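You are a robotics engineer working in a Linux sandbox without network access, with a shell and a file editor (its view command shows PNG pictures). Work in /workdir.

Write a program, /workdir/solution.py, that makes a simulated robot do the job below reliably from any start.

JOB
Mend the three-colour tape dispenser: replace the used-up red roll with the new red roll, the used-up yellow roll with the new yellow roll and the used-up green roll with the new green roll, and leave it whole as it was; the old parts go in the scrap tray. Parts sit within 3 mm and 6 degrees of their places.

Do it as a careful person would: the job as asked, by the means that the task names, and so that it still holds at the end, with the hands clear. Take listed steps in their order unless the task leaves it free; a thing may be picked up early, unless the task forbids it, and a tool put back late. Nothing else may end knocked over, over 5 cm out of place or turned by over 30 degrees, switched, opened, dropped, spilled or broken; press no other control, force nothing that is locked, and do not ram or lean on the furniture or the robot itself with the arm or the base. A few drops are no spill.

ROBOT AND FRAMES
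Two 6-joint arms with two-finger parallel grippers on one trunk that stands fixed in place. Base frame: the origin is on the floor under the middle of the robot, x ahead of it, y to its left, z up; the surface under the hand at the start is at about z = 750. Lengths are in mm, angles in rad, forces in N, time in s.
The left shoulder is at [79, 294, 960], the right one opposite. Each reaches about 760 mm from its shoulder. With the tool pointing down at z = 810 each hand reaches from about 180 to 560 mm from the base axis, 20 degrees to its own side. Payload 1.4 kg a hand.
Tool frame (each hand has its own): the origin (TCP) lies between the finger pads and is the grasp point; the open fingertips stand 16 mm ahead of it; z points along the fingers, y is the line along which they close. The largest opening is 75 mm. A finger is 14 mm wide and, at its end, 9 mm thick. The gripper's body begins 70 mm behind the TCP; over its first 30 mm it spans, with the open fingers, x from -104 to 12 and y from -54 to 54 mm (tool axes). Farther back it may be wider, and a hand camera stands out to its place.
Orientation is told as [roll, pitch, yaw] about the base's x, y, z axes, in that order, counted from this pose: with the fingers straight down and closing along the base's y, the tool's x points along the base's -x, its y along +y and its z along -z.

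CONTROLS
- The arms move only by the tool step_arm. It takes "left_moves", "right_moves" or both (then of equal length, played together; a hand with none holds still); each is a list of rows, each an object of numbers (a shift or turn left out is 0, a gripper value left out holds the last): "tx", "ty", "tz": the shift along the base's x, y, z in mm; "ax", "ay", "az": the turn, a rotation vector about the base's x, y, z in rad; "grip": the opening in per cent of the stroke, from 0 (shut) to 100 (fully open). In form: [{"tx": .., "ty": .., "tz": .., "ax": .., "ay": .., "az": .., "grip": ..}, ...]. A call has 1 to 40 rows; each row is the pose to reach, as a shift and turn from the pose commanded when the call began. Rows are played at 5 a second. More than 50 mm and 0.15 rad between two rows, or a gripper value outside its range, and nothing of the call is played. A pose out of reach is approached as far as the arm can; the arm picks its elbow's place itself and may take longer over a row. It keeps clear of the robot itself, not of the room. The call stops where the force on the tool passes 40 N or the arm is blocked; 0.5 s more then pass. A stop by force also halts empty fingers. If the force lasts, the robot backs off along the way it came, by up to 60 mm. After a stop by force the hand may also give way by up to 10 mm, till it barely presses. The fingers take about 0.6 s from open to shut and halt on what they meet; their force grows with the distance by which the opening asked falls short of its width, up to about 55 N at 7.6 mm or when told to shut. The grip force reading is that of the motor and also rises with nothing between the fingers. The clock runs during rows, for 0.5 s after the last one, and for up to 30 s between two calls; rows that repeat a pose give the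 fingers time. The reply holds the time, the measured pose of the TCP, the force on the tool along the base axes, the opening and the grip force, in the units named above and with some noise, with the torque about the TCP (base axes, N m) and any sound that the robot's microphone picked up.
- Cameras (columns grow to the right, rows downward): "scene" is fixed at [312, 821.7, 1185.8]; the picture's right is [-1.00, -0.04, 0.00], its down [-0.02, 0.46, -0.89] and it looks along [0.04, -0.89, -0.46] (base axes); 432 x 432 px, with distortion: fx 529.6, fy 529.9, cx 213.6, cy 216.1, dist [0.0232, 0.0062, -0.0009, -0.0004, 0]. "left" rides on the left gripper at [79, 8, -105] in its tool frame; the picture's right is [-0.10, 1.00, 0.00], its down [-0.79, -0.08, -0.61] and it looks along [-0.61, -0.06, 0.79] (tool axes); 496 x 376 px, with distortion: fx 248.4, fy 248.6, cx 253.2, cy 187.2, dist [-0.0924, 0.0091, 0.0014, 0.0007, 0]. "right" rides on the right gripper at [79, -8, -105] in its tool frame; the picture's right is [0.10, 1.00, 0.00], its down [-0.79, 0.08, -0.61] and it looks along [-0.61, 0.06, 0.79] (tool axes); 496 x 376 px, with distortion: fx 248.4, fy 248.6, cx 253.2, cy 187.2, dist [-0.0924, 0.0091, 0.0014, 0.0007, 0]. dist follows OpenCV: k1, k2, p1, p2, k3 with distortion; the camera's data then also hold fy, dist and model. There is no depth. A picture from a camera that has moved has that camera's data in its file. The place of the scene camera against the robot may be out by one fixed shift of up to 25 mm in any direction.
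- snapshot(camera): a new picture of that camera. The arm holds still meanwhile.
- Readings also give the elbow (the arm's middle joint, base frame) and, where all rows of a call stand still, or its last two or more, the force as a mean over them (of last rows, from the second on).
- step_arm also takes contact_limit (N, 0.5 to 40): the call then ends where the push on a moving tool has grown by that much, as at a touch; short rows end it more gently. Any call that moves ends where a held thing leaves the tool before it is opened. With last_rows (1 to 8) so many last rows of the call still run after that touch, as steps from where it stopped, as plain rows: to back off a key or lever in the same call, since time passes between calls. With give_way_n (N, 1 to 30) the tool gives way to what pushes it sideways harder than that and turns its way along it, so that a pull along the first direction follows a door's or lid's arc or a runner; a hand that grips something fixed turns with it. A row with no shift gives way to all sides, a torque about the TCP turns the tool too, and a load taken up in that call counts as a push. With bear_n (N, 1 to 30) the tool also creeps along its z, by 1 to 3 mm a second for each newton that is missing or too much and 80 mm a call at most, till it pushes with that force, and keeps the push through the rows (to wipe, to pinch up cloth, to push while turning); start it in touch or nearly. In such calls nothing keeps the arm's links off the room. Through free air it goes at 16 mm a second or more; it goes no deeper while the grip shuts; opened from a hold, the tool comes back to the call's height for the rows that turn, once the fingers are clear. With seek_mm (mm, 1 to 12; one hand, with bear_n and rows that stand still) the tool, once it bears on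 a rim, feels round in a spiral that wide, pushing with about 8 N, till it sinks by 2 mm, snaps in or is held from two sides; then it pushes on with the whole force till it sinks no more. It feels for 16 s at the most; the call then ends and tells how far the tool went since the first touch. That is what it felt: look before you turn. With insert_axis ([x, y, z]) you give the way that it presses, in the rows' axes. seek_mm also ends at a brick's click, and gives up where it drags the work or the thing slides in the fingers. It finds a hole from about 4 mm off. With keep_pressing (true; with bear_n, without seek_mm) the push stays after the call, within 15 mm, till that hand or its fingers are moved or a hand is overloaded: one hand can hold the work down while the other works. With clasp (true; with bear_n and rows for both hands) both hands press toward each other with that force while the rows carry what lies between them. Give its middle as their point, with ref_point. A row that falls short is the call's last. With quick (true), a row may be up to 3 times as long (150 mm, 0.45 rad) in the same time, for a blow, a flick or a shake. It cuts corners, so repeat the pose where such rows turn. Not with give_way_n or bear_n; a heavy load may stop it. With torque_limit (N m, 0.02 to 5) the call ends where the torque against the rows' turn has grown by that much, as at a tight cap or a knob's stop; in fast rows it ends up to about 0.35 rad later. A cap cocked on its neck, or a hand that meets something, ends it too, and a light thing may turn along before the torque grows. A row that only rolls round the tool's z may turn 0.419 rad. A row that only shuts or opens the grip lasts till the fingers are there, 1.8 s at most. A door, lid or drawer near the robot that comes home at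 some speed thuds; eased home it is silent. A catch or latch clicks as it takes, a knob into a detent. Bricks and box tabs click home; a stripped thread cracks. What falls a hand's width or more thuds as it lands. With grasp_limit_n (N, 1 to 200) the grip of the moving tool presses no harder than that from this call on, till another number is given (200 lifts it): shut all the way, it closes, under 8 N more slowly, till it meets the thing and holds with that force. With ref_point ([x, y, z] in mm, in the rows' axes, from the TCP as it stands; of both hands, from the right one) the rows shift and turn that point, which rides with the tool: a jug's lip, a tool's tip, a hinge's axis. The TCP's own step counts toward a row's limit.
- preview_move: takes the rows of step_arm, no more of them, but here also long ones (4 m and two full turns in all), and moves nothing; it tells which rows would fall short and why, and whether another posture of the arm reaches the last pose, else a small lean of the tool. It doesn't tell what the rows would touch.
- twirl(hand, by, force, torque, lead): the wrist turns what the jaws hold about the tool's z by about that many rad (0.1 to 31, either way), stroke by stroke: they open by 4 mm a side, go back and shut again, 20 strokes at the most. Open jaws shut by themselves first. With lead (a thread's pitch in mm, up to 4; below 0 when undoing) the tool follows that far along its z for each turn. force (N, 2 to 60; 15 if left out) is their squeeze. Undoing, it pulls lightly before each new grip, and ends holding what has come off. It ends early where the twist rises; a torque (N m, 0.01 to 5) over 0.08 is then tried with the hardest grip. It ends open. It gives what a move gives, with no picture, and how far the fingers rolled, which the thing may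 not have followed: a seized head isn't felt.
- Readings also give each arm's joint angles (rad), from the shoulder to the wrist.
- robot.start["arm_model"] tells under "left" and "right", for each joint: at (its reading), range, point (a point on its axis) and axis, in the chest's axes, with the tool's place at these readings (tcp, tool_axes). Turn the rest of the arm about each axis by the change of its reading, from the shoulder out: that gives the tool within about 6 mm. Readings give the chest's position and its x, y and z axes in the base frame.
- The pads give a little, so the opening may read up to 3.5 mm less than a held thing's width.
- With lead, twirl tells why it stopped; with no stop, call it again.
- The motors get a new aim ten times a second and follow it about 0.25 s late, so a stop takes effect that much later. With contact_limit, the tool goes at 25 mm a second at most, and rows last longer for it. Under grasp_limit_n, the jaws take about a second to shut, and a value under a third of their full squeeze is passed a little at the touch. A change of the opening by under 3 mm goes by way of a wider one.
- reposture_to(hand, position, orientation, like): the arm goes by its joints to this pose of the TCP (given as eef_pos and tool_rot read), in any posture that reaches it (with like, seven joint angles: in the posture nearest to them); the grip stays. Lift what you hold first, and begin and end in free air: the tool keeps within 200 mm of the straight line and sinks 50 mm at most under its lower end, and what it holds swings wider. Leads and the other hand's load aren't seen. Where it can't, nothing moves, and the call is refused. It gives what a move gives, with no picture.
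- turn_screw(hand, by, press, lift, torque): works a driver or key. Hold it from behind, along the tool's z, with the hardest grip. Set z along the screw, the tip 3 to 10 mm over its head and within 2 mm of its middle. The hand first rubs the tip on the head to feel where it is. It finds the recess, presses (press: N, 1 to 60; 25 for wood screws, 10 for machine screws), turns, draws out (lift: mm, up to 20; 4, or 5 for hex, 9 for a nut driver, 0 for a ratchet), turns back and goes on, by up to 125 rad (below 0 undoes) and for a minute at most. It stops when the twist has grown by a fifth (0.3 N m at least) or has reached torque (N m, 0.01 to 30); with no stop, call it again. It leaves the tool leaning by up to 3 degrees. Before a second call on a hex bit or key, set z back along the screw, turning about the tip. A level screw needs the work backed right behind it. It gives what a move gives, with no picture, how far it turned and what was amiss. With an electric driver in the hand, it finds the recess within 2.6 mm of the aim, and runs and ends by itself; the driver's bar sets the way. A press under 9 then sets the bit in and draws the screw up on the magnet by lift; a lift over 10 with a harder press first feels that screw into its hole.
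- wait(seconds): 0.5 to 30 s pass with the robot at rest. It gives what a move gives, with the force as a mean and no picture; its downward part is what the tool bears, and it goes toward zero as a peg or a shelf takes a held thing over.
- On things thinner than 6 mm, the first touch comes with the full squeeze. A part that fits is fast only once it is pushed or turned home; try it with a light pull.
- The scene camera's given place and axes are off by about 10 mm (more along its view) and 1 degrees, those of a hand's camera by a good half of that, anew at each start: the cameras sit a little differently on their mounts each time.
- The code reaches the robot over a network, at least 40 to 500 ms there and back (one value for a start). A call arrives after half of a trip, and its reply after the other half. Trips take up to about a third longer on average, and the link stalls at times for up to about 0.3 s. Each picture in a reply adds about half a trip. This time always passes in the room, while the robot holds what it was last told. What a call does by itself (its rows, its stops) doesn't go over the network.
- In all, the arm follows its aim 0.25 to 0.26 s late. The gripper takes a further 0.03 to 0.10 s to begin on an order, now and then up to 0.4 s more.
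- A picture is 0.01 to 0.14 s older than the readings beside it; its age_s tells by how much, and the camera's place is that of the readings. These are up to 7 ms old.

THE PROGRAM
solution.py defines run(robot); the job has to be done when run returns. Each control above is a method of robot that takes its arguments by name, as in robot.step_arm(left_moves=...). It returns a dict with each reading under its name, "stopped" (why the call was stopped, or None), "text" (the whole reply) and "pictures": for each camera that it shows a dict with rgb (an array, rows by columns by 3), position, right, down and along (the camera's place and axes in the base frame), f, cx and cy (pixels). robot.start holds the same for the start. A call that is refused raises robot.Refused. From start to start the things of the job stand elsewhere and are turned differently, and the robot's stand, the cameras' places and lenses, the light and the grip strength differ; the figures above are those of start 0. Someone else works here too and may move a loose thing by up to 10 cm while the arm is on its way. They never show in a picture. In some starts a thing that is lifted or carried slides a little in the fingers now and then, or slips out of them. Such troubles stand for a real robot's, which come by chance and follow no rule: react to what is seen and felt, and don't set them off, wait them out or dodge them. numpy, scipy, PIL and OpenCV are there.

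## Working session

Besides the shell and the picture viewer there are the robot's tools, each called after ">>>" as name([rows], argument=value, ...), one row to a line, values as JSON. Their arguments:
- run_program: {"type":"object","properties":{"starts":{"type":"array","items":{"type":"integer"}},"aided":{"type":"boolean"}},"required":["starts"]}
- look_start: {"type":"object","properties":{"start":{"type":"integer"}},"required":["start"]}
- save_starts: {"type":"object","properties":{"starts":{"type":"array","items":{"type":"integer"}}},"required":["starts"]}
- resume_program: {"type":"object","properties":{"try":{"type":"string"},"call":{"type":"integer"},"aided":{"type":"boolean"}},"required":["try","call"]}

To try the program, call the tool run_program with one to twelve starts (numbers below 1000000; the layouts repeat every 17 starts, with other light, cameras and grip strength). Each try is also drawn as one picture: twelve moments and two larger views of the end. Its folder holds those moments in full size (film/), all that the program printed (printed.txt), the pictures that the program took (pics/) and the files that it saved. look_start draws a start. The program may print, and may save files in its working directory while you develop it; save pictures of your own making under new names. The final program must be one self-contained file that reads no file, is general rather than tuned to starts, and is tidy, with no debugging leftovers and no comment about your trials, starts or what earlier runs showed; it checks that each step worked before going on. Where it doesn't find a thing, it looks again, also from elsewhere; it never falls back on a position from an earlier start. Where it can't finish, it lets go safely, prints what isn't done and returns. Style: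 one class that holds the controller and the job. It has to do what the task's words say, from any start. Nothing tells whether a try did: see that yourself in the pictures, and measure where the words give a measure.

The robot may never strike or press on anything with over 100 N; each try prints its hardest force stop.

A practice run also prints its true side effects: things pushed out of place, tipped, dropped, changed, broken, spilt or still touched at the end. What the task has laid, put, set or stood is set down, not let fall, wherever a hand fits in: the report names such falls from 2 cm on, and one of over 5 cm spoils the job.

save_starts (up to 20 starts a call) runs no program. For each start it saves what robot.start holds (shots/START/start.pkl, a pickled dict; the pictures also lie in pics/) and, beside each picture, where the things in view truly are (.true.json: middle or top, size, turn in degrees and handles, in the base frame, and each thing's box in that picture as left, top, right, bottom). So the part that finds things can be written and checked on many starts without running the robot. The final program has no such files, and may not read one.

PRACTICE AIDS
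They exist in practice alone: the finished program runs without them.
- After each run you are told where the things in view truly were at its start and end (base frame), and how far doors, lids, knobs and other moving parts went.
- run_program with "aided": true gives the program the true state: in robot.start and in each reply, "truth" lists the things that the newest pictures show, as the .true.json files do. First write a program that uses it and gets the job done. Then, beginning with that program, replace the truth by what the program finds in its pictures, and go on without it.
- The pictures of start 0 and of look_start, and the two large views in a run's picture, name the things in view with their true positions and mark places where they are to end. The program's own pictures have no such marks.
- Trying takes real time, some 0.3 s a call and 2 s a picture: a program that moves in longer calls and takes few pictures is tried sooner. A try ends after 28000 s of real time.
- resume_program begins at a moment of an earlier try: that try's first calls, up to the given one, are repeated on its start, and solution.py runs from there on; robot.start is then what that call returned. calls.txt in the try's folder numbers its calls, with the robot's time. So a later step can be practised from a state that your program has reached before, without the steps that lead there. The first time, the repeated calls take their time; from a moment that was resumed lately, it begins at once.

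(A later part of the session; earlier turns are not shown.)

```bash
cd /workdir; cat src/c_models.py src/d_find.py
```

```text
# ------------------------------------------------------------------------ shapes of the things

def lines(items, step, trim=1.0):
    """Edges along straight lines, each given as start, end, inner side and change of colour."""
    rows = []
    for start, end, inward, change in items:
        start, span = np.array(start, float), np.subtract(end, start)
        count = max(1, round((norm(span) - 2 * trim) / step) + 1)
        for t in np.linspace(trim, norm(span) - trim, count + 2)[1:-1]:
            rows.append([start + unit(span) * t, unit(span), inward, change])
    return tuple(np.array(rows, float).reshape(-1, 4, 3).transpose(1, 0, 2))


def arc(eye, radius, place, inward, change, facing=(-1.0, 1.0)):
    """Edges on a circle round x where the mantle faces the eye so much; inward is (x, radial)."""
    t = np.linspace(0, 2 * np.pi, int(3.2 * radius), endpoint=False)
    out = np.c_[np.zeros(len(t)), np.cos(t), np.sin(t)]
    toward = (unit(eye - out * radius - X * place) * out).sum(1)
    out = out[(toward > facing[0]) & (toward < facing[1])]
    return (out * radius + X * place, np.cross(X, out), out * inward[1] + X * inward[0],
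            np.tile(change, (len(out), 1)))


def flanks(eye, radius, start, end, change):
    """The two straight edges in a cylinder's outline."""
    distance, items = np.hypot(eye[1], eye[2]), []
    for side in (-1, 1) if distance > radius + 1 else ():
        t = np.arctan2(eye[2], eye[1]) + side * np.arccos(radius / distance)
        out = np.array([0, np.cos(t), np.sin(t)])
        items.append((out * radius + X * start, out * radius + X * end, -out, change))
    return lines(items, 2.0, 0.0)


def rims(eye, radius, start, end, change):
    """The round edges in a cylinder's outline."""
    return [arc(eye, radius, place, (0, -1), change, (-1, -0.05)) if side * (eye[0] - place) > 0
            else arc(eye, radius, place, (-side, 0), change, (0.1, 1))
            for side, place in ((-1, start), (1, end))]


def joined(parts):
    return tuple(np.concatenate(arrays) for arrays in zip(*parts))


def parts_of(radius, spindle):
    """A new roll, a used-up core or a bare spindle as cylinders: radius, start, end and material.
    `spindle` tells how far a spindle stands out of its home in a ring; it is None without one."""
    parts = {ROLL: [(ROLL, -HALF, HALF, "tape"), (CORE, -HALF - 0.1, HALF + 0.1, "card")],
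             CORE: [(CORE, -HALF, HALF, "card"), (CORE + 0.1, -3.2, 3.2, "tape")], DRUM: []}[radius]
    if spindle is None:
        return parts + [(BORE, -HALF - 0.2, HALF + 0.2, "air")]
    return parts + [(r, start + spindle, end + spindle, "black")
                    for r, start, end in ((DRUM, -NOSE, HALF), (COLLAR, HALF, SPINDLE), (2.5, -PIN, PIN))]


def round_model(colour, radius, spindle):
    """The edges of what `parts_of` describes."""
    hue, parts = HUE[colour], parts_of(radius, spindle)
    solids = [cylinder(r, start, end, -0.7) for r, start, end, _ in parts[:1] + parts[1 + (radius > DRUM):]]

    def model(eye):
        face, outline, edges = np.sign(eye[0]) * HALF, hue if radius == ROLL else ANY, []
        if radius > DRUM:
            edges += rims(eye, radius, -HALF, HALF, outline)
            edges.append(flanks(eye, radius, -HALF, HALF, outline))
        if radius == ROLL:
            edges.append(arc(eye, CORE, face, (0, 1), hue * 0.5 + DARK * 0.7))
        if radius == CORE:
            edges += [arc(eye, CORE, side * 3.2, (-side, 0), hue + DARK * 0.36, (0.12, 1)) for side in (-1, 1)]
        if spindle is None:
            edges.append(arc(eye, BORE, face, (0, 1), LIGHT))
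        else:
            drum, collar = ((r - GLOSS, start, end, DARK) for r, start, end, _ in parts[-3:-1])
            edges += [rims(eye, *drum)[0], flanks(eye, *drum), flanks(eye, *collar), rims(eye, *collar)[1]]
        return joined(edges), solids
    return model


def dispenser_shape():
    half, base, slot = 7.35, -30.7, 3.7
    outer = 81 + half
    wall = [(-46.5, -8.8), (-25, 12), (-7.9, 12), (7.9, 12), (24, 12), (50, -0.3)]
    brow, foot = np.array([0, 84.8, -0.3]), np.array([0, 97.3, base])
    items, solids = [], []
    for x in (-81, -27, 27, 81):
        for side in (-1, 1):
            face = x + side * half
            items += [((face, *wall[k]), (face, *wall[k + 1]), -side * X, LIGHT if abs(face) < 85 else ANY)
                      for k in (0, 1, 3, 4)]
            items.append(((x - half, side * 7.9, 12), (x + half, side * 7.9, 12), side * Y, LIGHT))
        for outline in ([(-46.5, base), *wall[:3], (-slot, 5.4), (-slot, base)],
                        [(slot, base), (slot, 5.4), *wall[3:], (50, base)],
                        [(-slot, base), (slot, base), (slot, -2.5), (-slot, -2.5)]):
            solids.append(solid([(x + side * half, *p) for p in outline for side in (-1, 1)], -0.4))
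    front = [(50, base), wall[-1], brow[1:], foot[1:]]
    solids.append(solid([(side * outer, *p) for p in front for side in (-1, 1)], -0.4))
    for colour, x in BAY.items():
        items.append(((x - 27 + half, *wall[-1]), (x + 27 - half, *wall[-1]), Y, LIGHT))
        left, right, hue = X * (x - 13.9), X * (x + 13.9), HUE[colour]
        for a, b in ((np.array([0, 54, -0.3]), np.array([0, 72, -0.3])),
                     (brow + (foot - brow) * 0.22 + Y * 0.3, brow + (foot - brow) * 0.77 + Y * 0.3)):
            items += [(a + left, a + right, b - a, hue), (b + left, b + right, a - b, hue),
                      (a + left, b + left, X, hue), (a + right, b + right, -X, hue)]
    for side in (-1, 1):
        items.append(((side * outer, -46.5, base), foot + side * outer * X, Z, LIGHT))
        items.append(((side * outer, *wall[-1]), brow + side * outer * X, -side * X, ANY))
    items.append((foot - outer * X, foot + outer * X, Z, LIGHT))
    return lines(items, 4.0, 0.0), solids + [box((-89.5, -54, -AXLE_HEIGHT), (89.5, 100, base - 1))]


DISPENSER_EDGES, DISPENSER_SOLIDS = dispenser_shape()
LABELS = [(0, 63, 0), (0, 91, -15)]
FINGER = [(6.5, 15, 2.7), (-6.4, 15, 2.7), (6.5, -12, 7.5), (-25.5, -12, 7.5), (6.5, -48, 22.4),
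          (-38, -30, 10), (6.5, -62, 24), (-62, -48, 14), (-100, -62, 14)]


def finger_model(width):
    """The outline of both fingers as their own camera sees it; FINGER holds x, z and thickness."""
    items = []
    for side in (-1, 1):
        def at(x, z, thick):
            return np.array([x, side * (width / 2 + thick), z])
        tip, heel = at(6.5, 15, 0), at(-6.4, 15, 0)
        items += [(tip, at(*FINGER[0]), -Z, DARK), (at(*FINGER[0]), at(*FINGER[2]), -side * Y, DARK),
                  (at(*FINGER[2]), at(6.5, -43, 20.3), -side * Y, DARK), (tip, heel, side * Y, DARK),
                  (heel, at(-32, -21, 0), side * Y, DARK)]
    edges = joined([lines(items, 2.0, 0.5), lines(items[::5], 0.4, 0.6)])
    return lambda eye: (edges, [])


def hand_parts(width):
    """The corners of a hand's two fingers, body, wrist and camera, in the tool's frame."""
    fingers = [np.array([(x, side * (width / 2 + k * thick), z) for x, z, thick in FINGER for k in (0, 1)])
               for side in (-1, 1)]
    corners = np.array([(x, y, z) for x in (-1, 1) for y in (-1, 1) for z in (-1, 1)])
    return fingers + [corners * half + middle for half, middle in (
        ((58, 56, 19), (-46, 0, -81)), ((34, 34, 55), (-45, 0, -155)), ((58, 19, 15), (46, 0, -116)))]


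@lru_cache(None)
def hand_shape(width):
    """A hand's convex parts, and points along their edges that are densest at the fingertips."""
    parts, points = hand_parts(width), []
    for finger in parts[:2]:
        for a, b in ((0, 2), (0, 12), (1, 5), (2, 16), (3, 17), (5, 13), (3, 7), (7, 17)):
            points.append(finger[a] + np.outer(np.linspace(0, 1, 14 if a < 4 < b else 5) ** 2, finger[b] - finger[a]))
    points += [part.mean(0) + lattice((1, 0.5), (1, 1), (1, 1)) * np.ptp(part, axis=0) / 2 for part in parts[2:]]
    body = parts[2].mean(0) + lattice((1, 0.2), (1, 0.2), (1, 1)) * np.ptp(parts[2], axis=0) / 2
    return Record(solids=[solid(part) for part in parts], points=np.concatenate(points), body=body)


def hand_solids(width, grow=0.0):
    return [planes - [0, 0, 0, grow] for planes in hand_shape(round(width)).solids]


def hand_points(width=STROKE):
    return hand_shape(round(width)).points


def bodies_apart(A, B):
    """How far the bodies of two hands are from where the robot itself would keep them apart."""
    shape = hand_shape(STROKE)
    return min(clearance(apply(T, shape.body), shape.solids[2:3]) for T in (inverse(A) @ B, inverse(B) @ A)) - 21


def hands_apart(A, width, B, other_width):
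    """The clearance between two hands."""
    return min(clearance(apply(inverse(B) @ A, hand_points(width)), hand_solids(other_width)),
               clearance(apply(inverse(A) @ B, hand_points(other_width)), hand_solids(width)), bodies_apart(A, B))


def nominal_camera(hand):
    right, along = unit([-0.0975 * SIDE[hand], 0.9952, 0]), np.array([-0.6091, -0.0596 * SIDE[hand], 0.7908])
    along = unit(along - right * (along @ right))
    return pose(np.c_[right, np.cross(along, right), along], (79.2, 7.7 * SIDE[hand], -104.3))


def in_hand(tilt, along, depth):
    """A thing's pose in the tool's frame: its axis is `tilt` degrees off the way back along the
    fingers, and the point `along` its axis lies `depth` ahead of the TCP."""
    axis = np.array([-np.sin(np.radians(tilt)), 0, -np.cos(np.radians(tilt))])
    return axis_pose(Z * depth - axis * along, axis, np.cross(axis, Y))


TRUNK = [box((-150, -445, 780), (160, 445, 852)), box((0, 250, 850), (110, 350, 1050)),
         box((0, -350, 850), (110, -250, 1050))]


def in_side_walls(points, *places):
    """Which points are so far aside of the desk's middle and of these places that a wall may stand there."""
    ys = [place[1, 3] for place in places]
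    low, high = min([-300] + ys) - 85, max([300] + ys) + 85
    return (points[:, 0] > 280) & (points[:, 2] < TABLE + 215) & ((points[:, 1] < low) | (points[:, 1] > high))


def make_thing(name, colour, radius, force, spindle):
    """`fast` tells whether a spindle has snapped into it, `shifted` whether it has been set down
    elsewhere, `hint` where to look if its place is lost, and `missed` how often that was in vain."""
    return Record(name=name, colour=colour, radius=radius, force=force, spindle=spindle, fast=spindle is not None,
                  place=None, shifted=False, hint=np.array([350, -250, TABLE]), missed=0, done=False)


def model_of(thing):
    return round_model(thing.colour, thing.radius, thing.spindle)


def solids_of(thing):
    return [cylinder(r, start, end, 1) for r, start, end, _ in parts_of(thing.radius, thing.spindle)]


def resting_height(parts, axis):
    """How far a round thing's middle is above its lowest point."""
    return max(r * np.hypot(*axis[:2]) - min(start * axis[2], end * axis[2]) for r, start, end, _ in parts)


def girth(thing, grip):
    """The width of a thing where the pads meet it."""
    return 2 * (COLLAR if apply(inverse(grip), 10 * Z)[0] > HALF else thing.radius)


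def from_side(grip):
    return abs(grip[2, 0]) < 0.68

# ------------------------------------------------------------------- finding things by colour

def tape_mask(view, colour):
    """Which pixels have one of the tapes' colours."""
    if not view.tapes:
        image = cv2.GaussianBlur(view.image, (0, 0), 0.8)
        level = image.mean(2)
        plain = (image.max(2) - image.min(2) < 0.3 * level) & (level > 60)
        if plain.any():
            image = image / unit(np.median(image[plain], 0))
        hue, saturation, value = cv2.split(cv2.cvtColor(np.float32(image / 441), cv2.COLOR_RGB2HSV))
        for name, middle, spread, least in zip(COLOURS, (0, 46, 135), (16, 12, 28), (0.42, 0.55, 0.38)):
            view.tapes[name] = (abs((hue - middle + 180) % 360 - 180) < spread) & (saturation > least) & (value > 0.1)
    return view.tapes[colour]


def colour_blobs(view, colour):
    """The middles and areas of the patches of one of the tapes' colours."""
    _, _, stats, middles = cv2.connectedComponentsWithStats(np.uint8(tape_mask(view, colour)))
    return [(middle, stat[4]) for middle, stat in zip(middles[1:], stats[1:]) if stat[4] >= 10]


def on_desk(point):
    return 120 < point[0] < 760 and abs(point[1]) < 620


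def dispenser_guesses(view):
    """Poses of the dispenser that rows of red, yellow and green patches suggest."""
    guesses = []
    for _, ahead, height in (*LABELS, (0, 0, 10)):
        spots = {}
        for colour in COLOURS:
            pixels = [middle for middle, _ in colour_blobs(view, colour)]
            places = on_level(view, pixels, TABLE + AXLE_HEIGHT + height) if pixels else []
            spots[colour] = [p for p in places if on_desk(p)]
        for red in spots["red"]:
            for green in spots["green"]:
                middle = (red + green) / 2
                if abs(norm(red - green) - 108) < 22 and any(norm(p - middle) < 12 for p in spots["yellow"]):
                    guess = axis_pose(middle, red - green, Z) @ shift((0, -ahead, -height))
                    if all(apart(guess, other)[0] > 10 for other in guesses):
                        guesses.append(guess)
    return guesses


def patches(view, thing):
    """Places, just above the desk, of patches that have the colour and about the size of a thing."""
    if thing.radius == DRUM:
        grey, seen = top_view(view, CELLS, TABLE + DRUM, np.log(view.image.mean(2) + 15))
        grey = np.where(seen, grey, np.log(135))
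        contrast = cv2.GaussianBlur(grey, (0, 0), 6) - cv2.GaussianBlur(grey, (0, 0), 2)
        peaks = (contrast == cv2.dilate(contrast, np.ones((7, 7)))) & (contrast > 0.15) & seen
        return [np.r_[cell, TABLE + DRUM] for cell in CELLS[peaks] if on_desk(cell)]
    places, (least, most) = [], (300, 5500) if thing.radius == ROLL else (25, 500)
    for middle, area in colour_blobs(view, thing.colour):
        place = on_level(view, middle, TABLE + DRUM)[0]
        if on_desk(place) and least < area * (norm(place - view.camera[:3, 3]) / view.focal[0]) ** 2 < most:
            places.append(place)
    return places


def paint_match(view, colour, parts, T):
    """The share of a round thing's visible surface that looks like the material it should be."""
    rays = T[:3, 3] + lattice((42, 2), (42, 2), (0, 1))
    shares = np.array([entry(rays, planes) for planes in moved(T, [cylinder(*part[:3]) for part in parts])])
    hit = np.isfinite(shares.min(0))
    pixels, seen = in_sight(view, rays[hit] * shares.min(0)[hit, None])
    at = tuple(np.rint(pixels[seen]).astype(int).T[::-1])
    material = np.array([part[3] for part in parts])[shares.argmin(0)[hit][seen]]
    tape, grey = tape_mask(view, colour), view.image[at].mean(1)
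    ring = view.image[at][(material == "tape") | (material == "card")]
    level = np.percentile(ring.max(1), 70) if len(ring) > 10 else 120
    shade = np.select([material == "black", material == "card"],
                      [grey < max(0.58 * level, 45), grey > min(0.42 * level, 50)], True)
    agrees = np.where(material == "tape", cv2.dilate(np.uint8(tape), np.ones((3, 3)))[at] > 0, shade & ~tape[at])
    return agrees.sum() / (len(agrees) + 5)


def likeliest(fits):
    """The fit of a round thing whose edges and colours agree best with the picture, if they do at all."""
    return max((f for f in fits if f.score > 0.6 and f.count > 35 and f.paint > 0.8),
               key=lambda f: f.score * f.count * f.paint ** 4, default=None)


def top_view(view, cells, height, image):
    """An image of the view sampled at the cells of a level plane, and which cells it shows."""
    points = np.c_[cells.reshape(-1, 2), np.full(cells[..., 0].size, height)]
    pixels, seen = in_sight(view, apply(inverse(view.camera), points))
    pixels = pixels.reshape(cells.shape).astype(np.float32)
    return cv2.remap(image, pixels, None, cv2.INTER_LINEAR), seen.reshape(cells.shape[:2])


def tray_edges():
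    items = []
    for k in (0, 1):
        for side in (-1, 1):
            out, along = side * np.eye(3)[k], np.eye(3)[1 - k] * (TRAY.half[1 - k] - 14)
            for height in (2, TRAY.rim - 1):
                middle = out * TRAY.half[k] + Z * height
                items.append((middle - along, middle + along, -out, DARK))
    return lines(items, 5.0)


def tray_model(eye, edges=tray_edges()):
    points, _, inward, _ = edges
    near_side = ((points - eye) * inward).sum(1) > 0
    outline = near_side == (points[:, 2] < TRAY.rim / 2)
    return tuple(a[outline] for a in edges), []


CELL = 4.0
FARTHEST = 630.0  # No hand could work in a tray that stood farther ahead.
CELLS = np.stack(np.meshgrid(np.arange(100, 780, CELL), np.arange(-640, 640, CELL), indexing="ij"), -1)


def tray_guesses(view):
    """Poses at which a dark patch of the scrap tray's size lies in lighter surroundings."""
    grey, seen = top_view(view, CELLS, TABLE + TRAY.rim / 2, view.image.mean(2))
    if seen.sum() < 1500:
        return []
    dark = np.where(seen, np.where(grey < 0.55 * np.percentile(grey[seen], 70), 1, -1), 0).astype(np.float32)
    offsets, found = lattice((140, CELL), (140, CELL)), []
    for degrees in range(0, 180, 10):
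        local = offsets @ spin(Z, degrees)[:2, :2]
        beyond = (np.abs(local) - TRAY.half).max(1).reshape(71, 71)
        inner, outer = beyond < -6, (beyond > 14) & (beyond < 34)
        inside = cv2.filter2D(dark, -1, inner / np.float32(inner.sum()), borderType=cv2.BORDER_CONSTANT)
        around = cv2.filter2D(dark, -1, outer / np.float32(outer.sum()), borderType=cv2.BORDER_CONSTANT)
        match = (np.minimum(inside, -1.5 * around) + 0.3 * (inside - around)) * (CELLS[..., 0] < FARTHEST)
        cell = np.unravel_index(match.argmax(), match.shape)
        found.append((match[cell], shift((*CELLS[cell], TABLE)) @ spin(Z, degrees)))
    return [T for match, T in sorted(found, key=lambda f: -f[0])[:3] if match > 0.6]


def desk_view(view, image):
    """An image of the view sampled at the desk's cells, and which of them it shows steeply enough."""
    (cells, seen), eye = top_view(view, CELLS, TABLE, image), view.camera[:3, 3]
    return cells, seen & cells_near(eye, 1.6 * (eye[2] - TABLE))


def sharp_cells(view):
    """Which cells of the desk a view shows, and on which it shows an edge that is no soft shadow."""
    fine, coarse = (cv2.GaussianBlur(view.image.mean(2), (0, 0), sigma) for sigma in (1, 2))
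    sharpness, seen = desk_view(view, cv2.dilate(np.abs(fine - coarse) / (coarse + 20), np.ones((5, 5))))
    return cv2.erode(np.uint8(seen), np.ones((3, 3))) > 0, sharpness > 0.02


def bridged(cells):
    """Marked cells with the gaps in straight rows of them filled."""
    ends = [np.rint(7 * spin(Z, degrees)[:2, 0]).astype(int) for degrees in range(0, 180, 10)]
    rulers = [cv2.line(np.zeros((15, 15), np.uint8), (7 - end).tolist(), (7 + end).tolist(), 1) for end in ends]
    return np.any([cv2.morphologyEx(np.uint8(cells), cv2.MORPH_CLOSE, ruler) for ruler in rulers], 0)


def bare_cells(view):
    """Which cells of the desk a view shows, and which of them look like its bare top."""
    soft = cv2.GaussianBlur(view.image, (0, 0), 1.3)
    slope = np.hypot(cv2.Sobel(soft, -1, 1, 0), cv2.Sobel(soft, -1, 0, 1)).max(2) / (8 * soft.mean(2) + 80)
    colour, seen = desk_view(view, soft)
    smooth = seen & (desk_view(view, slope)[0] < 0.018)
    sample = colour[smooth & (CELLS[..., 0] > 280) & (colour.mean(2) > 60)]
    if len(sample) < 200:
        return seen & False, seen & False
    ratio = colour / np.median(sample, 0)
    level = ratio.mean(2)
    return seen, smooth & (np.ptp(ratio, axis=2) < 0.16 * level) & (level > 0.62) & (level < 1.3)


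def cells_near(point, radius):
    return np.linalg.norm(CELLS - point[:2], axis=2) < radius


def cell_of(points):
    index = np.rint((np.asarray(points)[..., :2] - CELLS[0, 0]) / CELL).astype(int)
    return tuple(np.moveaxis(np.clip(index, 0, np.array(CELLS.shape[:2]) - 1), -1, 0))
```

```bash
cd /workdir; cat src/e_robot.py
```

```text
# ------------------------------------------------------------------------------------ the robot

REACH_MARGIN = 0.1
SAFE_HEIGHT = TABLE + 105
DOWN = np.diag([-1.0, 1.0, -1.0])
BACK = np.array([-0.42, 0.0, -0.91])
TERM_DOUBT = np.radians([2, 2, 2, 2, 2, 2, 0, 0.3, 0.4, 2, 2, 2, 0, 0, 0, 0.4, 0.4, 0.4])
STANDS_OUT = PIN - HALF
SPARE = 14
HOVER = 48
TRIES = 7
CORE_GRIPS = [in_hand(tilt, along, 9) for tilt, along in
              ((113, -1), (-67, -1), (119, 0), (-74, 1), (125, 2), (106, -2), (-61, -2), (-55, -4))]
ROLL_GRIPS = [in_hand(tilt, along, 9) for tilt, along in
              ((113, -1.5), (-67, 0.5), (119, -0.5), (-74, 3), (125, 1.5), (106, -3.5))]
DRUM_GRIPS = [in_hand(tilt, -6, 10) for tilt in (113, -67, 124, -77, 103, -56)]
TOP_GRIPS = [in_hand(tilt, 0, 12) for tilt in (15, 9, 24, 0, 31, -9, 38, -18)]
COLLAR_GRIPS = [in_hand(tilt, HALF, 16.7 + 0.135 * abs(tilt)) for tilt in (24, 17, 31, 9, 38, 0, -9)]
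PUSH_GRIPS = [in_hand(17, SPINDLE, 16)]
ALL_AXES = [apply(spin(Z, heading) @ spin(Y, tilt), Z)
            for tilt, count in ((0, 1), (30, 8), (58, 12), (89.9, 16), (122, 12), (153, 8))
            for heading in np.arange(count) * 360 / count]
ROLLED = np.array([spin(X, degrees) for degrees in range(0, 360, 5)])
IN_THE_AIR = np.array([shift((x, y, TABLE + 155)) @ spin(Z, heading) @ spin(Y, -rise)
                       for x in (330, 400) for y in (-130, -50, 30, 110)
                       for heading in range(0, 360, 15) for rise in (20, 40, 60)])


class Trouble(Exception):
    """A step did not go as it should."""


class Mender:
    """Both arms, what they know of the desk, and the job."""

    def __init__(self, robot):
        self.robot, start = robot, robot.start
        chest = pose(np.transpose(start["chest axes"]), start["chest position"])
        self.hands = [Record(name=name, arm=make_arm(start["arm_model"][name], chest), held=None,
                             lead=np.zeros(6), camera=nominal_camera(name), terms=slice(18 * k, 18 * k + 18))
                      for k, name in enumerate(SIDE)]
        self.left, self.right = self.hands
        self.left.other, self.right.other = self.right, self.left
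        # The keeper works at the bay; the helper draws, threads and pushes the spindle.
        self.keeper, self.helper = self.hands
        self.read(start)
        for hand in self.hands:
            hand.mount = inverse(hand.read) @ make_view(start["pictures"][hand.name]).camera
        # The joint errors of both arms and the dispenser's x, y and heading, with their covariance.
        self.belief = np.zeros(39)
        self.doubt = np.diag(np.r_[TERM_DOUBT, TERM_DOUBT, 50, 50, 0.3] ** 2)
        self.dispenser = self.tray = None
        self.cores = {c: make_thing(f"used-up {c} roll", c, CORE, 12, 0) for c in COLOURS}
        self.rolls = {c: make_thing(f"new {c} roll", c, ROLL, 18, None) for c in COLOURS}
        self.spindles = {c: make_thing(f"spindle of the {c} roll", c, DRUM, 22, 0) for c in COLOURS}
        self.things = [*self.cores.values(), *self.rolls.values(), *self.spindles.values()]
        self.bays = dict(self.cores)
        # By the desk's cells: how surely bare it is, where close views show edges, where fingers met something.
        self.bare, self.edges, self.bumps = np.zeros((3, *CELLS.shape[:2]))
        self.sounds, self.caught = "", 0

    # ---------------------------------------------------------------------------- moving

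    def read(self, reply):
        for hand in self.hands:
            rotation = Rotation.from_euler("xyz", reply[hand.name + "_tool_rot"]).as_matrix() @ DOWN
            hand.read = pose(rotation, reply[hand.name + "_eef_pos"])
            hand.q, hand.width = solve(hand.arm, hand.read), reply[hand.name + "_gripper_width"]

    def errors(self, hand, q):
        return joint_errors(self.belief[hand.terms], joint_loads(hand.arm, q))

    def tool(self, hand, q=None):
        """Where the tool truly is at these joint readings, as far as is known."""
        q = hand.q if q is None else q
        return forward(hand.arm, q + self.errors(hand, q))[0]

    def joints_for(self, hand, T):
        """The joint readings at which the tool truly has this pose, and their margin."""
        true = solve(hand.arm, T)
        q = true - self.errors(hand, true - self.errors(hand, true))
        return np.clip(q, *hand.arm.range.T), min(margin(hand.arm, true), margin(hand.arm, q))

    def reaches(self, hand, T, rise=0):
        """Whether the hand can have this pose and rise straight from it, clear of the trunk."""
        for height in np.linspace(0, rise, 3 if rise else 1):
            q, room = self.joints_for(hand, shift(Z * height) @ T)
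            if room < REACH_MARGIN or not self.clear_of_trunk(hand, q):
                return False
        return True

    def clear_of_trunk(self, hand, q):
        return all(clearance(apply(T, hand_points()), TRUNK) > room
                   for T, room in ((forward(hand.arm, q)[0], 13), (self.tool(hand, q), 3)))

    def send(self, hand, path, opening=None, **options):
        """Play poses, given as they are to be read, as rows."""
        base, count = hand.read, int(np.ceil(len(path) / np.ceil(len(path) / 20)))
        for first in range(0, len(path), count):
            rows = [dict(zip(("tx", "ty", "tz", "ax", "ay", "az"), difference(T, base).tolist()))
                    for T in path[first:first + count]]
            if opening is not None:
                rows[0]["grip"] = float(min(100, 100 * opening / STROKE))
            try:
                reply = self.robot.step_arm(**{hand.name + "_moves": rows}, **options)
            except self.robot.Refused as reason:
                raise Trouble(f"a move of the {hand.name} arm was refused: {reason}") from reason
            self.read(reply)
            heard = str(reply.get("heard", ""))
            self.sounds += heard
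            if hand.held and "pop" in heard:
                hand.held.fast = False
            if reply["stopped"]:
                hand.lead = np.zeros(6)
                raise Trouble(f"the {hand.name} arm stopped: {reply['stopped']}")
            base = path[first:first + count][-1]
        if "out of reach" not in reply["text"]:
            hand.lead = hand.lead + difference(base, hand.read)

    def ease(self, hand):
        """Take back what the command has run ahead of a hand that something held up."""
        lead = norm(hand.lead[:3])
        if lead > 11:
            backs = np.linspace(0, hand.lead * (5 / lead - 1), int(max(lead / 20, norm(hand.lead[3:]) / 0.1)) + 2)
            self.send(hand, [pose(turn(back[3:]) @ hand.read[:3, :3], hand.read[:3, 3] + back[:3]) for back in backs[1:]])

    def line(self, hand, T, step=15, opening=None):
        """Move straight to a true pose."""
        goal = forward(hand.arm, self.joints_for(hand, T)[0])[0]
        distance, turning = apart(hand.read, goal)
        count = int(max(distance / step, turning / 0.1)) + 1
        self.send(hand, [blend(hand.read, goal, (k + 1) / count) for k in range(count)], opening)

    def settle(self, hand, T, within=1.0, tries=4):
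        """Work off what the joints' friction leaves of the way; tell whether that succeeded."""
        share, before = 1.0, np.zeros(3)
        for _ in range(tries):
            miss = difference(T, self.tool(hand))[:3]
            if norm(miss) < within:
                break
            share, before = share / 2 if miss @ before < 0 else share, miss
            self.line(hand, blend(self.tool(hand), T, share), 3)
        return apart(self.tool(hand), T)[0] < within + 2

    def approach(self, hand, T, gaps, way=Z):
        """Come toward a pose from one side, mending the course at each gap and never going back."""
        for gap in gaps:
            left = (self.tool(hand)[:3, 3] - T[:3, 3]) @ way
            self.line(hand, shift(way * min(gap, left)) @ T, 4 + max(gap, 0) / 5)

    def lower_into(self, hand, T, gaps, mouth):
        """Lower a held thing gently into an opening; it must get nearer than `mouth` to its place."""
        self.approach(hand, T, gaps)
        self.caught = self.caught + 1 if self.tool(hand)[2, 3] - T[2, 3] > mouth else 0
        if self.caught:
            raise Trouble(f"the {hand.held.name} is caught on an edge")

    def aside(self):
        """How far to aim off the middle of an opening after the thing was caught on its edge."""
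        return (0, -1.5, 1.5)[self.caught % 3]

    def withdraw(self, hand, way=Z, distance=50):
        self.ease(hand)
        self.line(hand, shift(way * distance) @ self.tool(hand), 10)

    def lowest(self, hand, T):
        return min(apply(T, hand_points())[:, 2].min(), apply(T, Z * 15)[2] - (30 if hand.held else 0))

    def joint_path(self, hand, stops):
        """Joint readings from stop to stop, near enough to each other for rows."""
        path = []
        for a, b in zip(stops, stops[1:]):
            poses = [forward(hand.arm, q)[0] for q in np.linspace(a, b, 13)]
            steps = np.array([apart(A, B) for A, B in zip(poses, poses[1:])])
            path += list(np.linspace(a, b, int(12 * (steps / (32 if hand.held else 42, 0.13)).max()) + 2)[1:])
        return path

    def travel(self, hand, T, opening=None):
        """Go to a pose by the joints, above everything on the desk."""
        now = self.tool(hand)
        if norm(now[:2, 3] - T[:2, 3]) < 25 and apart(now, T)[1] < 0.6:
            return self.line(hand, T, 25, opening)
        goal, room = self.joints_for(hand, T)
        if room < 0:
            raise Trouble(f"a place is out of the {hand.name} arm's reach")
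        for extra in (0, 25, 50, 80, 120):
            stops = []
            for end, q in ((now, hand.q), (T, goal)):
                rise = max(0, SAFE_HEIGHT - self.lowest(hand, end)) + extra
                outward = (end[:3, 3] - hand.arm.points[0]) * (1, 1, 0)
                way = Z + unit(outward) * np.interp(norm(outward), (230, 280, 460, 540), (0.4, 0, 0, -0.5))
                stops.append(self.joints_for(hand, shift(way * rise) @ end)[0] if rise else q)
            way = [(q, self.tool(hand, q)) for q in np.linspace(*stops, 16)]
            walled = [in_side_walls(apply(P, hand_points()), now, T).sum() for _, P in way]
            gaps = [hands_apart(P, STROKE, self.tool(hand.other), hand.other.width) for _, P in way]
            if max(walled) <= max(walled[0], walled[-1]) and min(gaps) >= min(gaps[0], gaps[-1], 25) and all(
                    self.lowest(hand, P) > SAFE_HEIGHT - 12 and self.clear_of_trunk(hand, q) for q, P in way):
                break
        path = self.joint_path(hand, [hand.q, *stops, goal])
        self.send(hand, [forward(hand.arm, q)[0] for q in path], opening)
        if not self.settle(hand, T, 12, 2):
            raise Trouble(f"the {hand.name} hand did not get where it should")
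        hand.lead = np.zeros(6)

    def park(self, hand):
        side = SIDE[hand.name]
        T = shift((300, 400 * side, 990)) @ spin(Z, 20 * side) @ pose(DOWN) @ spin(Y, -10)
        if apart(self.tool(hand), T)[0] > 30:
            self.travel(hand, T)

    def open(self, hand, opening):
        self.ease(hand)
        hand.held = None
        self.send(hand, [hand.read], opening)

    def shut(self, hand, force, width):
        """Grip gently, and tell by the opening whether the fingers hold something of this width."""
        self.send(hand, [hand.read], 0, grasp_limit_n=force)
        return -3.5 < hand.width - width < 0.6

    def take(self, hand, thing, place):
        """Note that the hand holds a thing which was at this place."""
        hand.held, hand.gripped, hand.meetings = thing, hand.width, 0
        hand.holds = self.between_pads(inverse(self.tool(hand)) @ place, True)
        thing.place, thing.done = None, False
        if self.bays[thing.colour] is thing:
            self.bays[thing.colour] = None

    @staticmethod
    def between_pads(T, centred=False):
        """The nearest pose that the pads allow to a round thing, with its y along the tool's."""
        axis = T[:3, 0] * (1, 0, 1)
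        return axis_pose(T[:3, 3] * (1, not centred, 1), axis, np.cross(axis, Y))
```

```bash
cd /workdir; cat src/f_see.py
```

```text
    # ---------------------------------------------------------------------------- seeing

    def view_from(self, hand, picture):
        view = make_view(picture)
        view.hand, view.width = hand, hand.width
        view.q = solve(hand.arm, view.camera @ inverse(hand.mount))
        view.other = (hand.other.q, hand.other.width)
        return self.placed(view)

    def placed(self, view):
        """Give a hand's view its true place, and the hands that block it."""
        hand = view.hand
        view.camera = self.tool(hand, view.q) @ hand.camera
        other = inverse(view.camera) @ self.tool(hand.other, view.other[0])
        view.solids = (moved(inverse(hand.camera), hand_solids(view.width, 1.0)[:3])
                       + moved(other, hand_solids(view.other[1], 1.5)) + moved(inverse(view.camera), TRUNK[:1]))
        return view

    def snap(self, hand):
        return self.view_from(hand, self.robot.snapshot(camera=hand.name)["pictures"][hand.name])

    def look(self, hand):
        """Take a picture; measure what the hand holds, and learn the arm's errors where possible."""
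        view = self.snap(hand)
        hand.q, hand.read, hand.lead = view.q, forward(hand.arm, view.q)[0], np.zeros(6)
        blocked = []
        if hand.held:
            self.measure_held(hand, view)
            blocked = moved(inverse(hand.camera) @ hand.holds, solids_of(hand.held))
        view.solids += blocked
        view.dispenser = self.dispenser is not None and self.spot_dispenser(view, self.dispenser)
        if view.dispenser:
            self.learn(view, view.dispenser)
            self.placed(view).solids += blocked + moved(view.dispenser.T, DISPENSER_SOLIDS)
            self.dispenser = view.camera @ view.dispenser.T
        return view

    def measure_held(self, hand, view):
        """See how a thing lies between the pads; it may have slid or swung, or its spindle may have."""
        thing, before, fits = hand.held, hand.held.spindle, []
        for swing in (0, -15, 15, -30, 30):
            guess = inverse(hand.camera) @ shift(Z * 10) @ spin(Y, swing) @ shift(Z * -10) @ hand.holds
            fits.append(fit(view, model_of(thing), guess, 12 if swing else 8, 0.15))
            if fits[0].score > 0.7:
                break
        found = self.with_spindle(view, thing, max(fits, key=lambda f: f.score + 0.15 * (f is fits[0])))
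        if found.score > 0.55:
            hand.holds = self.between_pads(hand.camera @ found.T)
            self.note_spindle(thing, found.spindle, self.tool(hand))
        if thing.spindle is None and before is not None:
            raise Trouble(f"the spindle has fallen out of the {thing.name}")

    def spindle_states(self, thing, between=()):
        """How the spindle may lie in a thing: at home, pushed out, or not at all."""
        spindle, core = self.spindles[thing.colour], self.cores[thing.colour]
        lost = thing.radius == ROLL and core.spindle is None and spindle.place is None and not self.holder(spindle)
        if thing.radius == DRUM or thing.spindle is None and not lost:
            return [thing.spindle]
        return [0, *between, STANDS_OUT, None]

    def with_spindle(self, view, thing, found):
        """The fit of a thing with its spindle as the view shows it; a change has to show clearly."""
        fits = []
        for spindle in self.spindle_states(thing, (3, 6, 10)):
            model = round_model(thing.colour, thing.radius, spindle)
            other = found if spindle == thing.spindle else fit(view, model, found.T, 8, 0.15)
            other.place, other.spindle = view.camera @ other.T, spindle
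            other.paint = paint_match(view, thing.colour, parts_of(thing.radius, spindle), other.T)
            fits.append(other)
        return max(fits, key=lambda f: f.score * f.paint ** 2 + 0.12 * (f is found))

    def note_spindle(self, thing, spindle, place):
        if spindle is None and thing.spindle is not None:
            self.spindles[thing.colour].hint = place[:3, 3]
        thing.spindle, thing.fast = spindle, thing.fast and spindle == 0

    def measure(self, view, model, guess, slack, play, keep=3):
        found = fit(view, model, inverse(view.camera) @ guess, slack, play, keep)
        found.place = view.camera @ found.T
        return found

    def best(self, view, model, guesses, slack, play, score, count):
        """The best of the fits from several guesses, if it is good enough."""
        fits = [self.measure(view, model, guess, slack, play, 2) for guess in guesses]
        return max((f for f in fits if f.score > score and f.count > count),
                   key=lambda f: f.score * f.count, default=None)

    def dispenser_model(self, _eye):
        filled = [moved(shift(X * BAY[colour]), solids_of(thing)) for colour, thing in self.bays.items() if thing]
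        return DISPENSER_EDGES, sum(filled, DISPENSER_SOLIDS)

    def spot_dispenser(self, view, expected=None):
        found = None
        if expected is not None:
            found = self.best(view, self.dispenser_model, [expected], 10, 0.05, 0.66, 120)
        return found or self.best(view, self.dispenser_model, dispenser_guesses(view), 15, 0.08, 0.66, 200)

    def spot_tray(self, view):
        return self.best(view, tray_model, tray_guesses(view), 20, 0.06, 0.7, 45)

    def strange(self, view, thing, places):
        """The places that the view cannot owe to the dispenser's labels or to other known things."""
        if thing.radius == DRUM:
            known = [(self.place_of(other)[:3, 3], 26) for other in self.things
                     if other is not thing and other.spindle is not None and self.place_of(other) is not None]
        else:
            known = [(apply(self.bay(thing.colour), label), 6) for label in LABELS]
            twin = (self.cores if thing.radius == ROLL else self.rolls)[thing.colour]
            known += [] if self.place_of(twin) is None else [(self.place_of(twin)[:3, 3], twin.radius)]
        eye = view.camera[:3, 3]
        return [place for place in places
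                if all(norm(np.cross(at - eye, unit(place - eye))) > radius for at, radius in known)]

    def spot(self, view, thing, near, axes=ALL_AXES):
        """Find a thing however it has come to rest, with its spindle at home, pushed out or lost."""
        places = sorted(self.strange(view, thing, patches(view, thing)), key=lambda place: norm(place - near))
        eye, back, fits = view.camera[:3, 3], inverse(view.camera), []
        for place, spindle in product(places[:4], self.spindle_states(thing)):
            parts, model = parts_of(thing.radius, spindle), round_model(thing.colour, thing.radius, spindle)
            starts = []
            for axis, floor in product(axes, (TABLE, TABLE + 14, TABLE + AXLE_HEIGHT)):
                at = eye + (place - eye) * (floor + resting_height(parts, axis) - eye[2]) / (place[2] - eye[2])
                if self.on_dispenser(at, 10 if floor > TABLE else -10) == (floor > TABLE):
                    if spindle is not None or axis[2] >= 0:
                        starts += sweep(view, model, back @ axis_pose(at, axis, X + Y / 3), 14, 1, rough=True)
            for start in sorted(starts, key=lambda start: -start.score)[:6]:
                found = track(view, model, start.T, 8, 0.25 if len(axes) > 1 else 0.05)
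                found.paint = paint_match(view, thing.colour, parts, found.T)
                found.place, found.spindle = view.camera @ found.T, spindle
                fits.append(found)
        self.fits = fits
        return likeliest(fits)

    def on_dispenser(self, points, border=0):
        return (np.abs(apply(inverse(self.dispenser), points)[..., :2] - (0, 23)) < np.add((89, 77), border)).all(-1)

    def learn(self, view, found):
        """Update the joint errors from a sight of the dispenser, which stands level on the desk."""
        hand, loads = view.hand, joint_loads(view.hand.arm, view.q)
        moved_since = np.diag(np.r_[np.zeros(36), 60, 60, 0.4] ** 2)
        for doubt in (self.doubt, self.doubt + moved_since):
            belief = self.belief
            for _ in range(3):
                tool, points, axes = forward(hand.arm, view.q + joint_errors(belief[hand.terms], loads))
                seen = tool @ hand.camera @ found.T
                stands = pose(turn(Z * belief[38]), (*belief[36:38], TABLE + AXLE_HEIGHT))
                miss = difference(seen, stands)
                J = np.r_[np.cross(axes, seen[:3, 3] - points).T, axes.T]
                H = np.zeros((6, 39))
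                H[:, hand.terms] = np.c_[J, J * loads, J * np.tanh(loads / 0.1)]
                H[[0, 1, 5], [36, 37, 38]] = -1
                axes = np.kron(np.eye(2), (tool @ hand.camera)[:3, :3])
                S = (H @ doubt @ H.T + 4 * axes @ found.spread @ axes.T + J @ J.T * 0.0015 ** 2
                     + np.diag(np.repeat([0.5, 0.003], 3) ** 2))
                surprise = H @ (belief - self.belief) - miss
                gain = doubt @ H.T @ np.linalg.inv(S)
                belief = self.belief + gain @ surprise
            if surprise @ np.linalg.solve(S, surprise) < 40:
                self.belief, self.doubt = belief, doubt - gain @ S @ gain.T
                return

    def viewpoints(self, hand, target, distances):
        """Poses of a hand, high above the desk, from which its camera sees a point over the fingers."""
        heading = target - hand.arm.points[0]
        for yaw, lean, side in sorted(lattice((90, 45), (25, 25), (20, 20)).tolist(), key=norm):
            for distance in distances:
                T = (spin(Z, np.degrees(np.arctan2(heading[1], heading[0])) + yaw) @ pose(DOWN)
                     @ spin(X, side) @ spin(Y, -lean - 5))
                T = shift(target - apply(T @ hand.camera, unit([0, -0.3, 1]) * distance)) @ T
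                far_aside = in_side_walls(apply(T, hand_points())).any()
                crowded = norm(T[:2, 3] - self.tool(hand.other)[:2, 3]) < 260
                if self.lowest(hand, T) > SAFE_HEIGHT and not (far_aside or crowded) and self.reaches(hand, T):
                    yield T

    def look_around(self, point):
        """Views from above, first of a point and then ever farther from it; then all from elsewhere."""
        targets = sorted(lattice((130, 130), (420, 210), (0, 1)) + (400, 0, TABLE), key=lambda p: norm(p - point))
        for skip in (0, 12):
            for target in [np.r_[point[:2], TABLE]] + targets:
                for hand in sorted(self.hands, key=lambda h: norm(h.arm.points[0] - target) + 150 * bool(h.held)):
                    self.park(hand.other)
                    poses = list(islice(self.viewpoints(hand, target, (270, 340)), skip + 1))
                    if poses:
                        self.travel(hand, poses[-1])
                        yield self.look(hand)
                        break

    def locate(self, view, thing):
        """Note where a view shows a resting thing, and what has become of its spindle."""
        expected, found = thing.place, None
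        if expected is not None:
            upright = expected[2, 0] > 0.99
            if upright:
                expected = axis_pose(expected[:3, 3], Z, expected[:3, 2])
            found = self.measure(view, model_of(thing), expected, 16, 0.03 if upright else 0.15)
            found, thing.hint = self.with_spindle(view, thing, found), expected[:3, 3]
        if not (found and found.score > 0.62 and found.count > 30):
            found = self.spot(view, thing, thing.hint)
        if not found:
            return False
        axis = found.place[:3, 0] * (-1 if found.spindle is None and found.place[2, 0] < -0.5 else 1)
        thing.place = axis_pose(found.place[:3, 3], axis, Z + X / 9 if expected is None else expected[:3, 2])
        self.note_spindle(thing, found.spindle, thing.place)
        if thing.radius > DRUM and thing.fast and self.in_bay(thing.colour, thing.place):
            self.bays[thing.colour], thing.place = thing, None
        return True

    def search(self, thing):
        """Find a thing whose place is not known."""
        for view in self.look_around(thing.hint) if thing.missed < 2 else ():
            self.note_bare(view)
            if self.locate(view, thing):
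                return
        thing.missed += 1
        raise Trouble(f"the {thing.name} is nowhere to be seen")

    def find_tray(self):
        for view in self.look_around(self.left.arm.points[0] + X * 330 if self.tray is None else self.tray[:3, 3]):
            found = self.spot_tray(view)
            if found:
                return self.note_tray(view, found)
        raise Trouble("the scrap tray is nowhere to be seen")

    def follow_tray(self, view):
        found = self.measure(view, tray_model, self.tray, 20, 0.03)
        if found.score > 0.6:
            return self.note_tray(view, found)
        self.find_tray()
        raise Trouble("the scrap tray was not where it had been")

    def note_tray(self, view, found):
        """Note where the scrap tray is, and what lies in it."""
        before, along = self.tray, found.place[:3, 0] * (1, 1, 0)
        self.tray = axis_pose(found.place[:3, 3], along if before is None or along @ before[:3, 0] > 0 else -along, Z)
        self.tray[2, 3] = (self.tray[2, 3] + TABLE) / 2
        for core in self.cores.values():
            if core.done:
                core.place = self.tray @ inverse(before) @ core.place
                found = self.measure(view, model_of(core), core.place, 16, 0.15)
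                if found.score > 0.62 and found.count > 30:
                    core.place = found.place

    def calibrate(self, hand, views):
        """Look at the dispenser from unlike postures, to place the camera and learn the joints' errors."""
        middle = apply(self.dispenser, (0, 23, 0))
        choices = [(T, self.joints_for(hand, T)[0]) for T in self.viewpoints(hand, middle, (230, 320))]
        for _ in range(min(4, len(choices))):
            T, _ = max(choices, key=lambda c: min(norm((c[1] - v.q) * (2, 2, 1, 1, 1, 0.5)) for v in views))
            self.travel(hand, T)
            views.append(self.snap(hand))
        self.park(hand)
        views.append(self.snap(hand))
        fits = []
        for view in views:
            view.solids = []
            fits.append(fit(view, finger_model(view.width), inverse(hand.camera), 14, 0.008))
        fits = sorted(fits, key=lambda f: -f.score * f.count)[:3]
        hand.camera = inverse(blend(blend(fits[0].T, fits[1].T, 0.5), fits[-1].T, 1 / 3))
        for view in views:
            found = self.spot_dispenser(self.placed(view), self.dispenser)
            if found:
                self.learn(view, found)
                self.dispenser = self.placed(view).camera @ found.T

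    def note_bare(self, view):
        seen, bare = bare_cells(view)
        self.bare = np.clip(self.bare + 4.0 * bare - seen, -4, 8)

    def note_edges(self, view, thing):
        """Note what a close view shows beside a thing, where fingers might land."""
        view.solids = view.solids + moved(inverse(view.camera) @ thing.place, solids_of(thing))
        seen, sharp = sharp_cells(view)
        seen &= cells_near(thing.place[:3, 3], 70)
        self.edges[seen] = sharp[seen]

    def survey(self):
        """Find the dispenser, calibrate both arms on it, and note what else the views show."""
        pictures = self.robot.start["pictures"]
        views = {hand.name: [self.view_from(hand, pictures[hand.name])] for hand in self.hands}
        first = chain(views["right"], views["left"], [make_view(pictures["scene"])], self.look_around(X * 400))
        found = next(filter(None, map(self.spot_dispenser, first)), None)
        if not found:
            raise Trouble("the dispenser is nowhere to be seen")
        self.dispenser = found.place
        self.belief[36:] = *found.place[:2, 3], np.arctan2(found.place[1, 0], found.place[0, 0])
        self.park(self.left)
        for hand in (self.right, self.left):
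            self.calibrate(hand, views[hand.name])
        views = [self.placed(view) for view in views["left"] + views["right"]]

        def surest(fits):
            found = max(filter(None, fits), key=lambda f: f.score ** 2 * f.count / f.T[2, 3], default=None)
            return found and found.place
        tray = surest(self.spot_tray(view) for view in views)
        self.tray = None if tray is None else axis_pose((*tray[:2, 3], TABLE), tray[:3, 0] * (1, 1, 0), Z)
        for roll in self.rolls.values():
            roll.place = surest(self.spot(view, roll, roll.hint, [Z]) for view in views)
        for view in views:
            self.note_bare(view)
```

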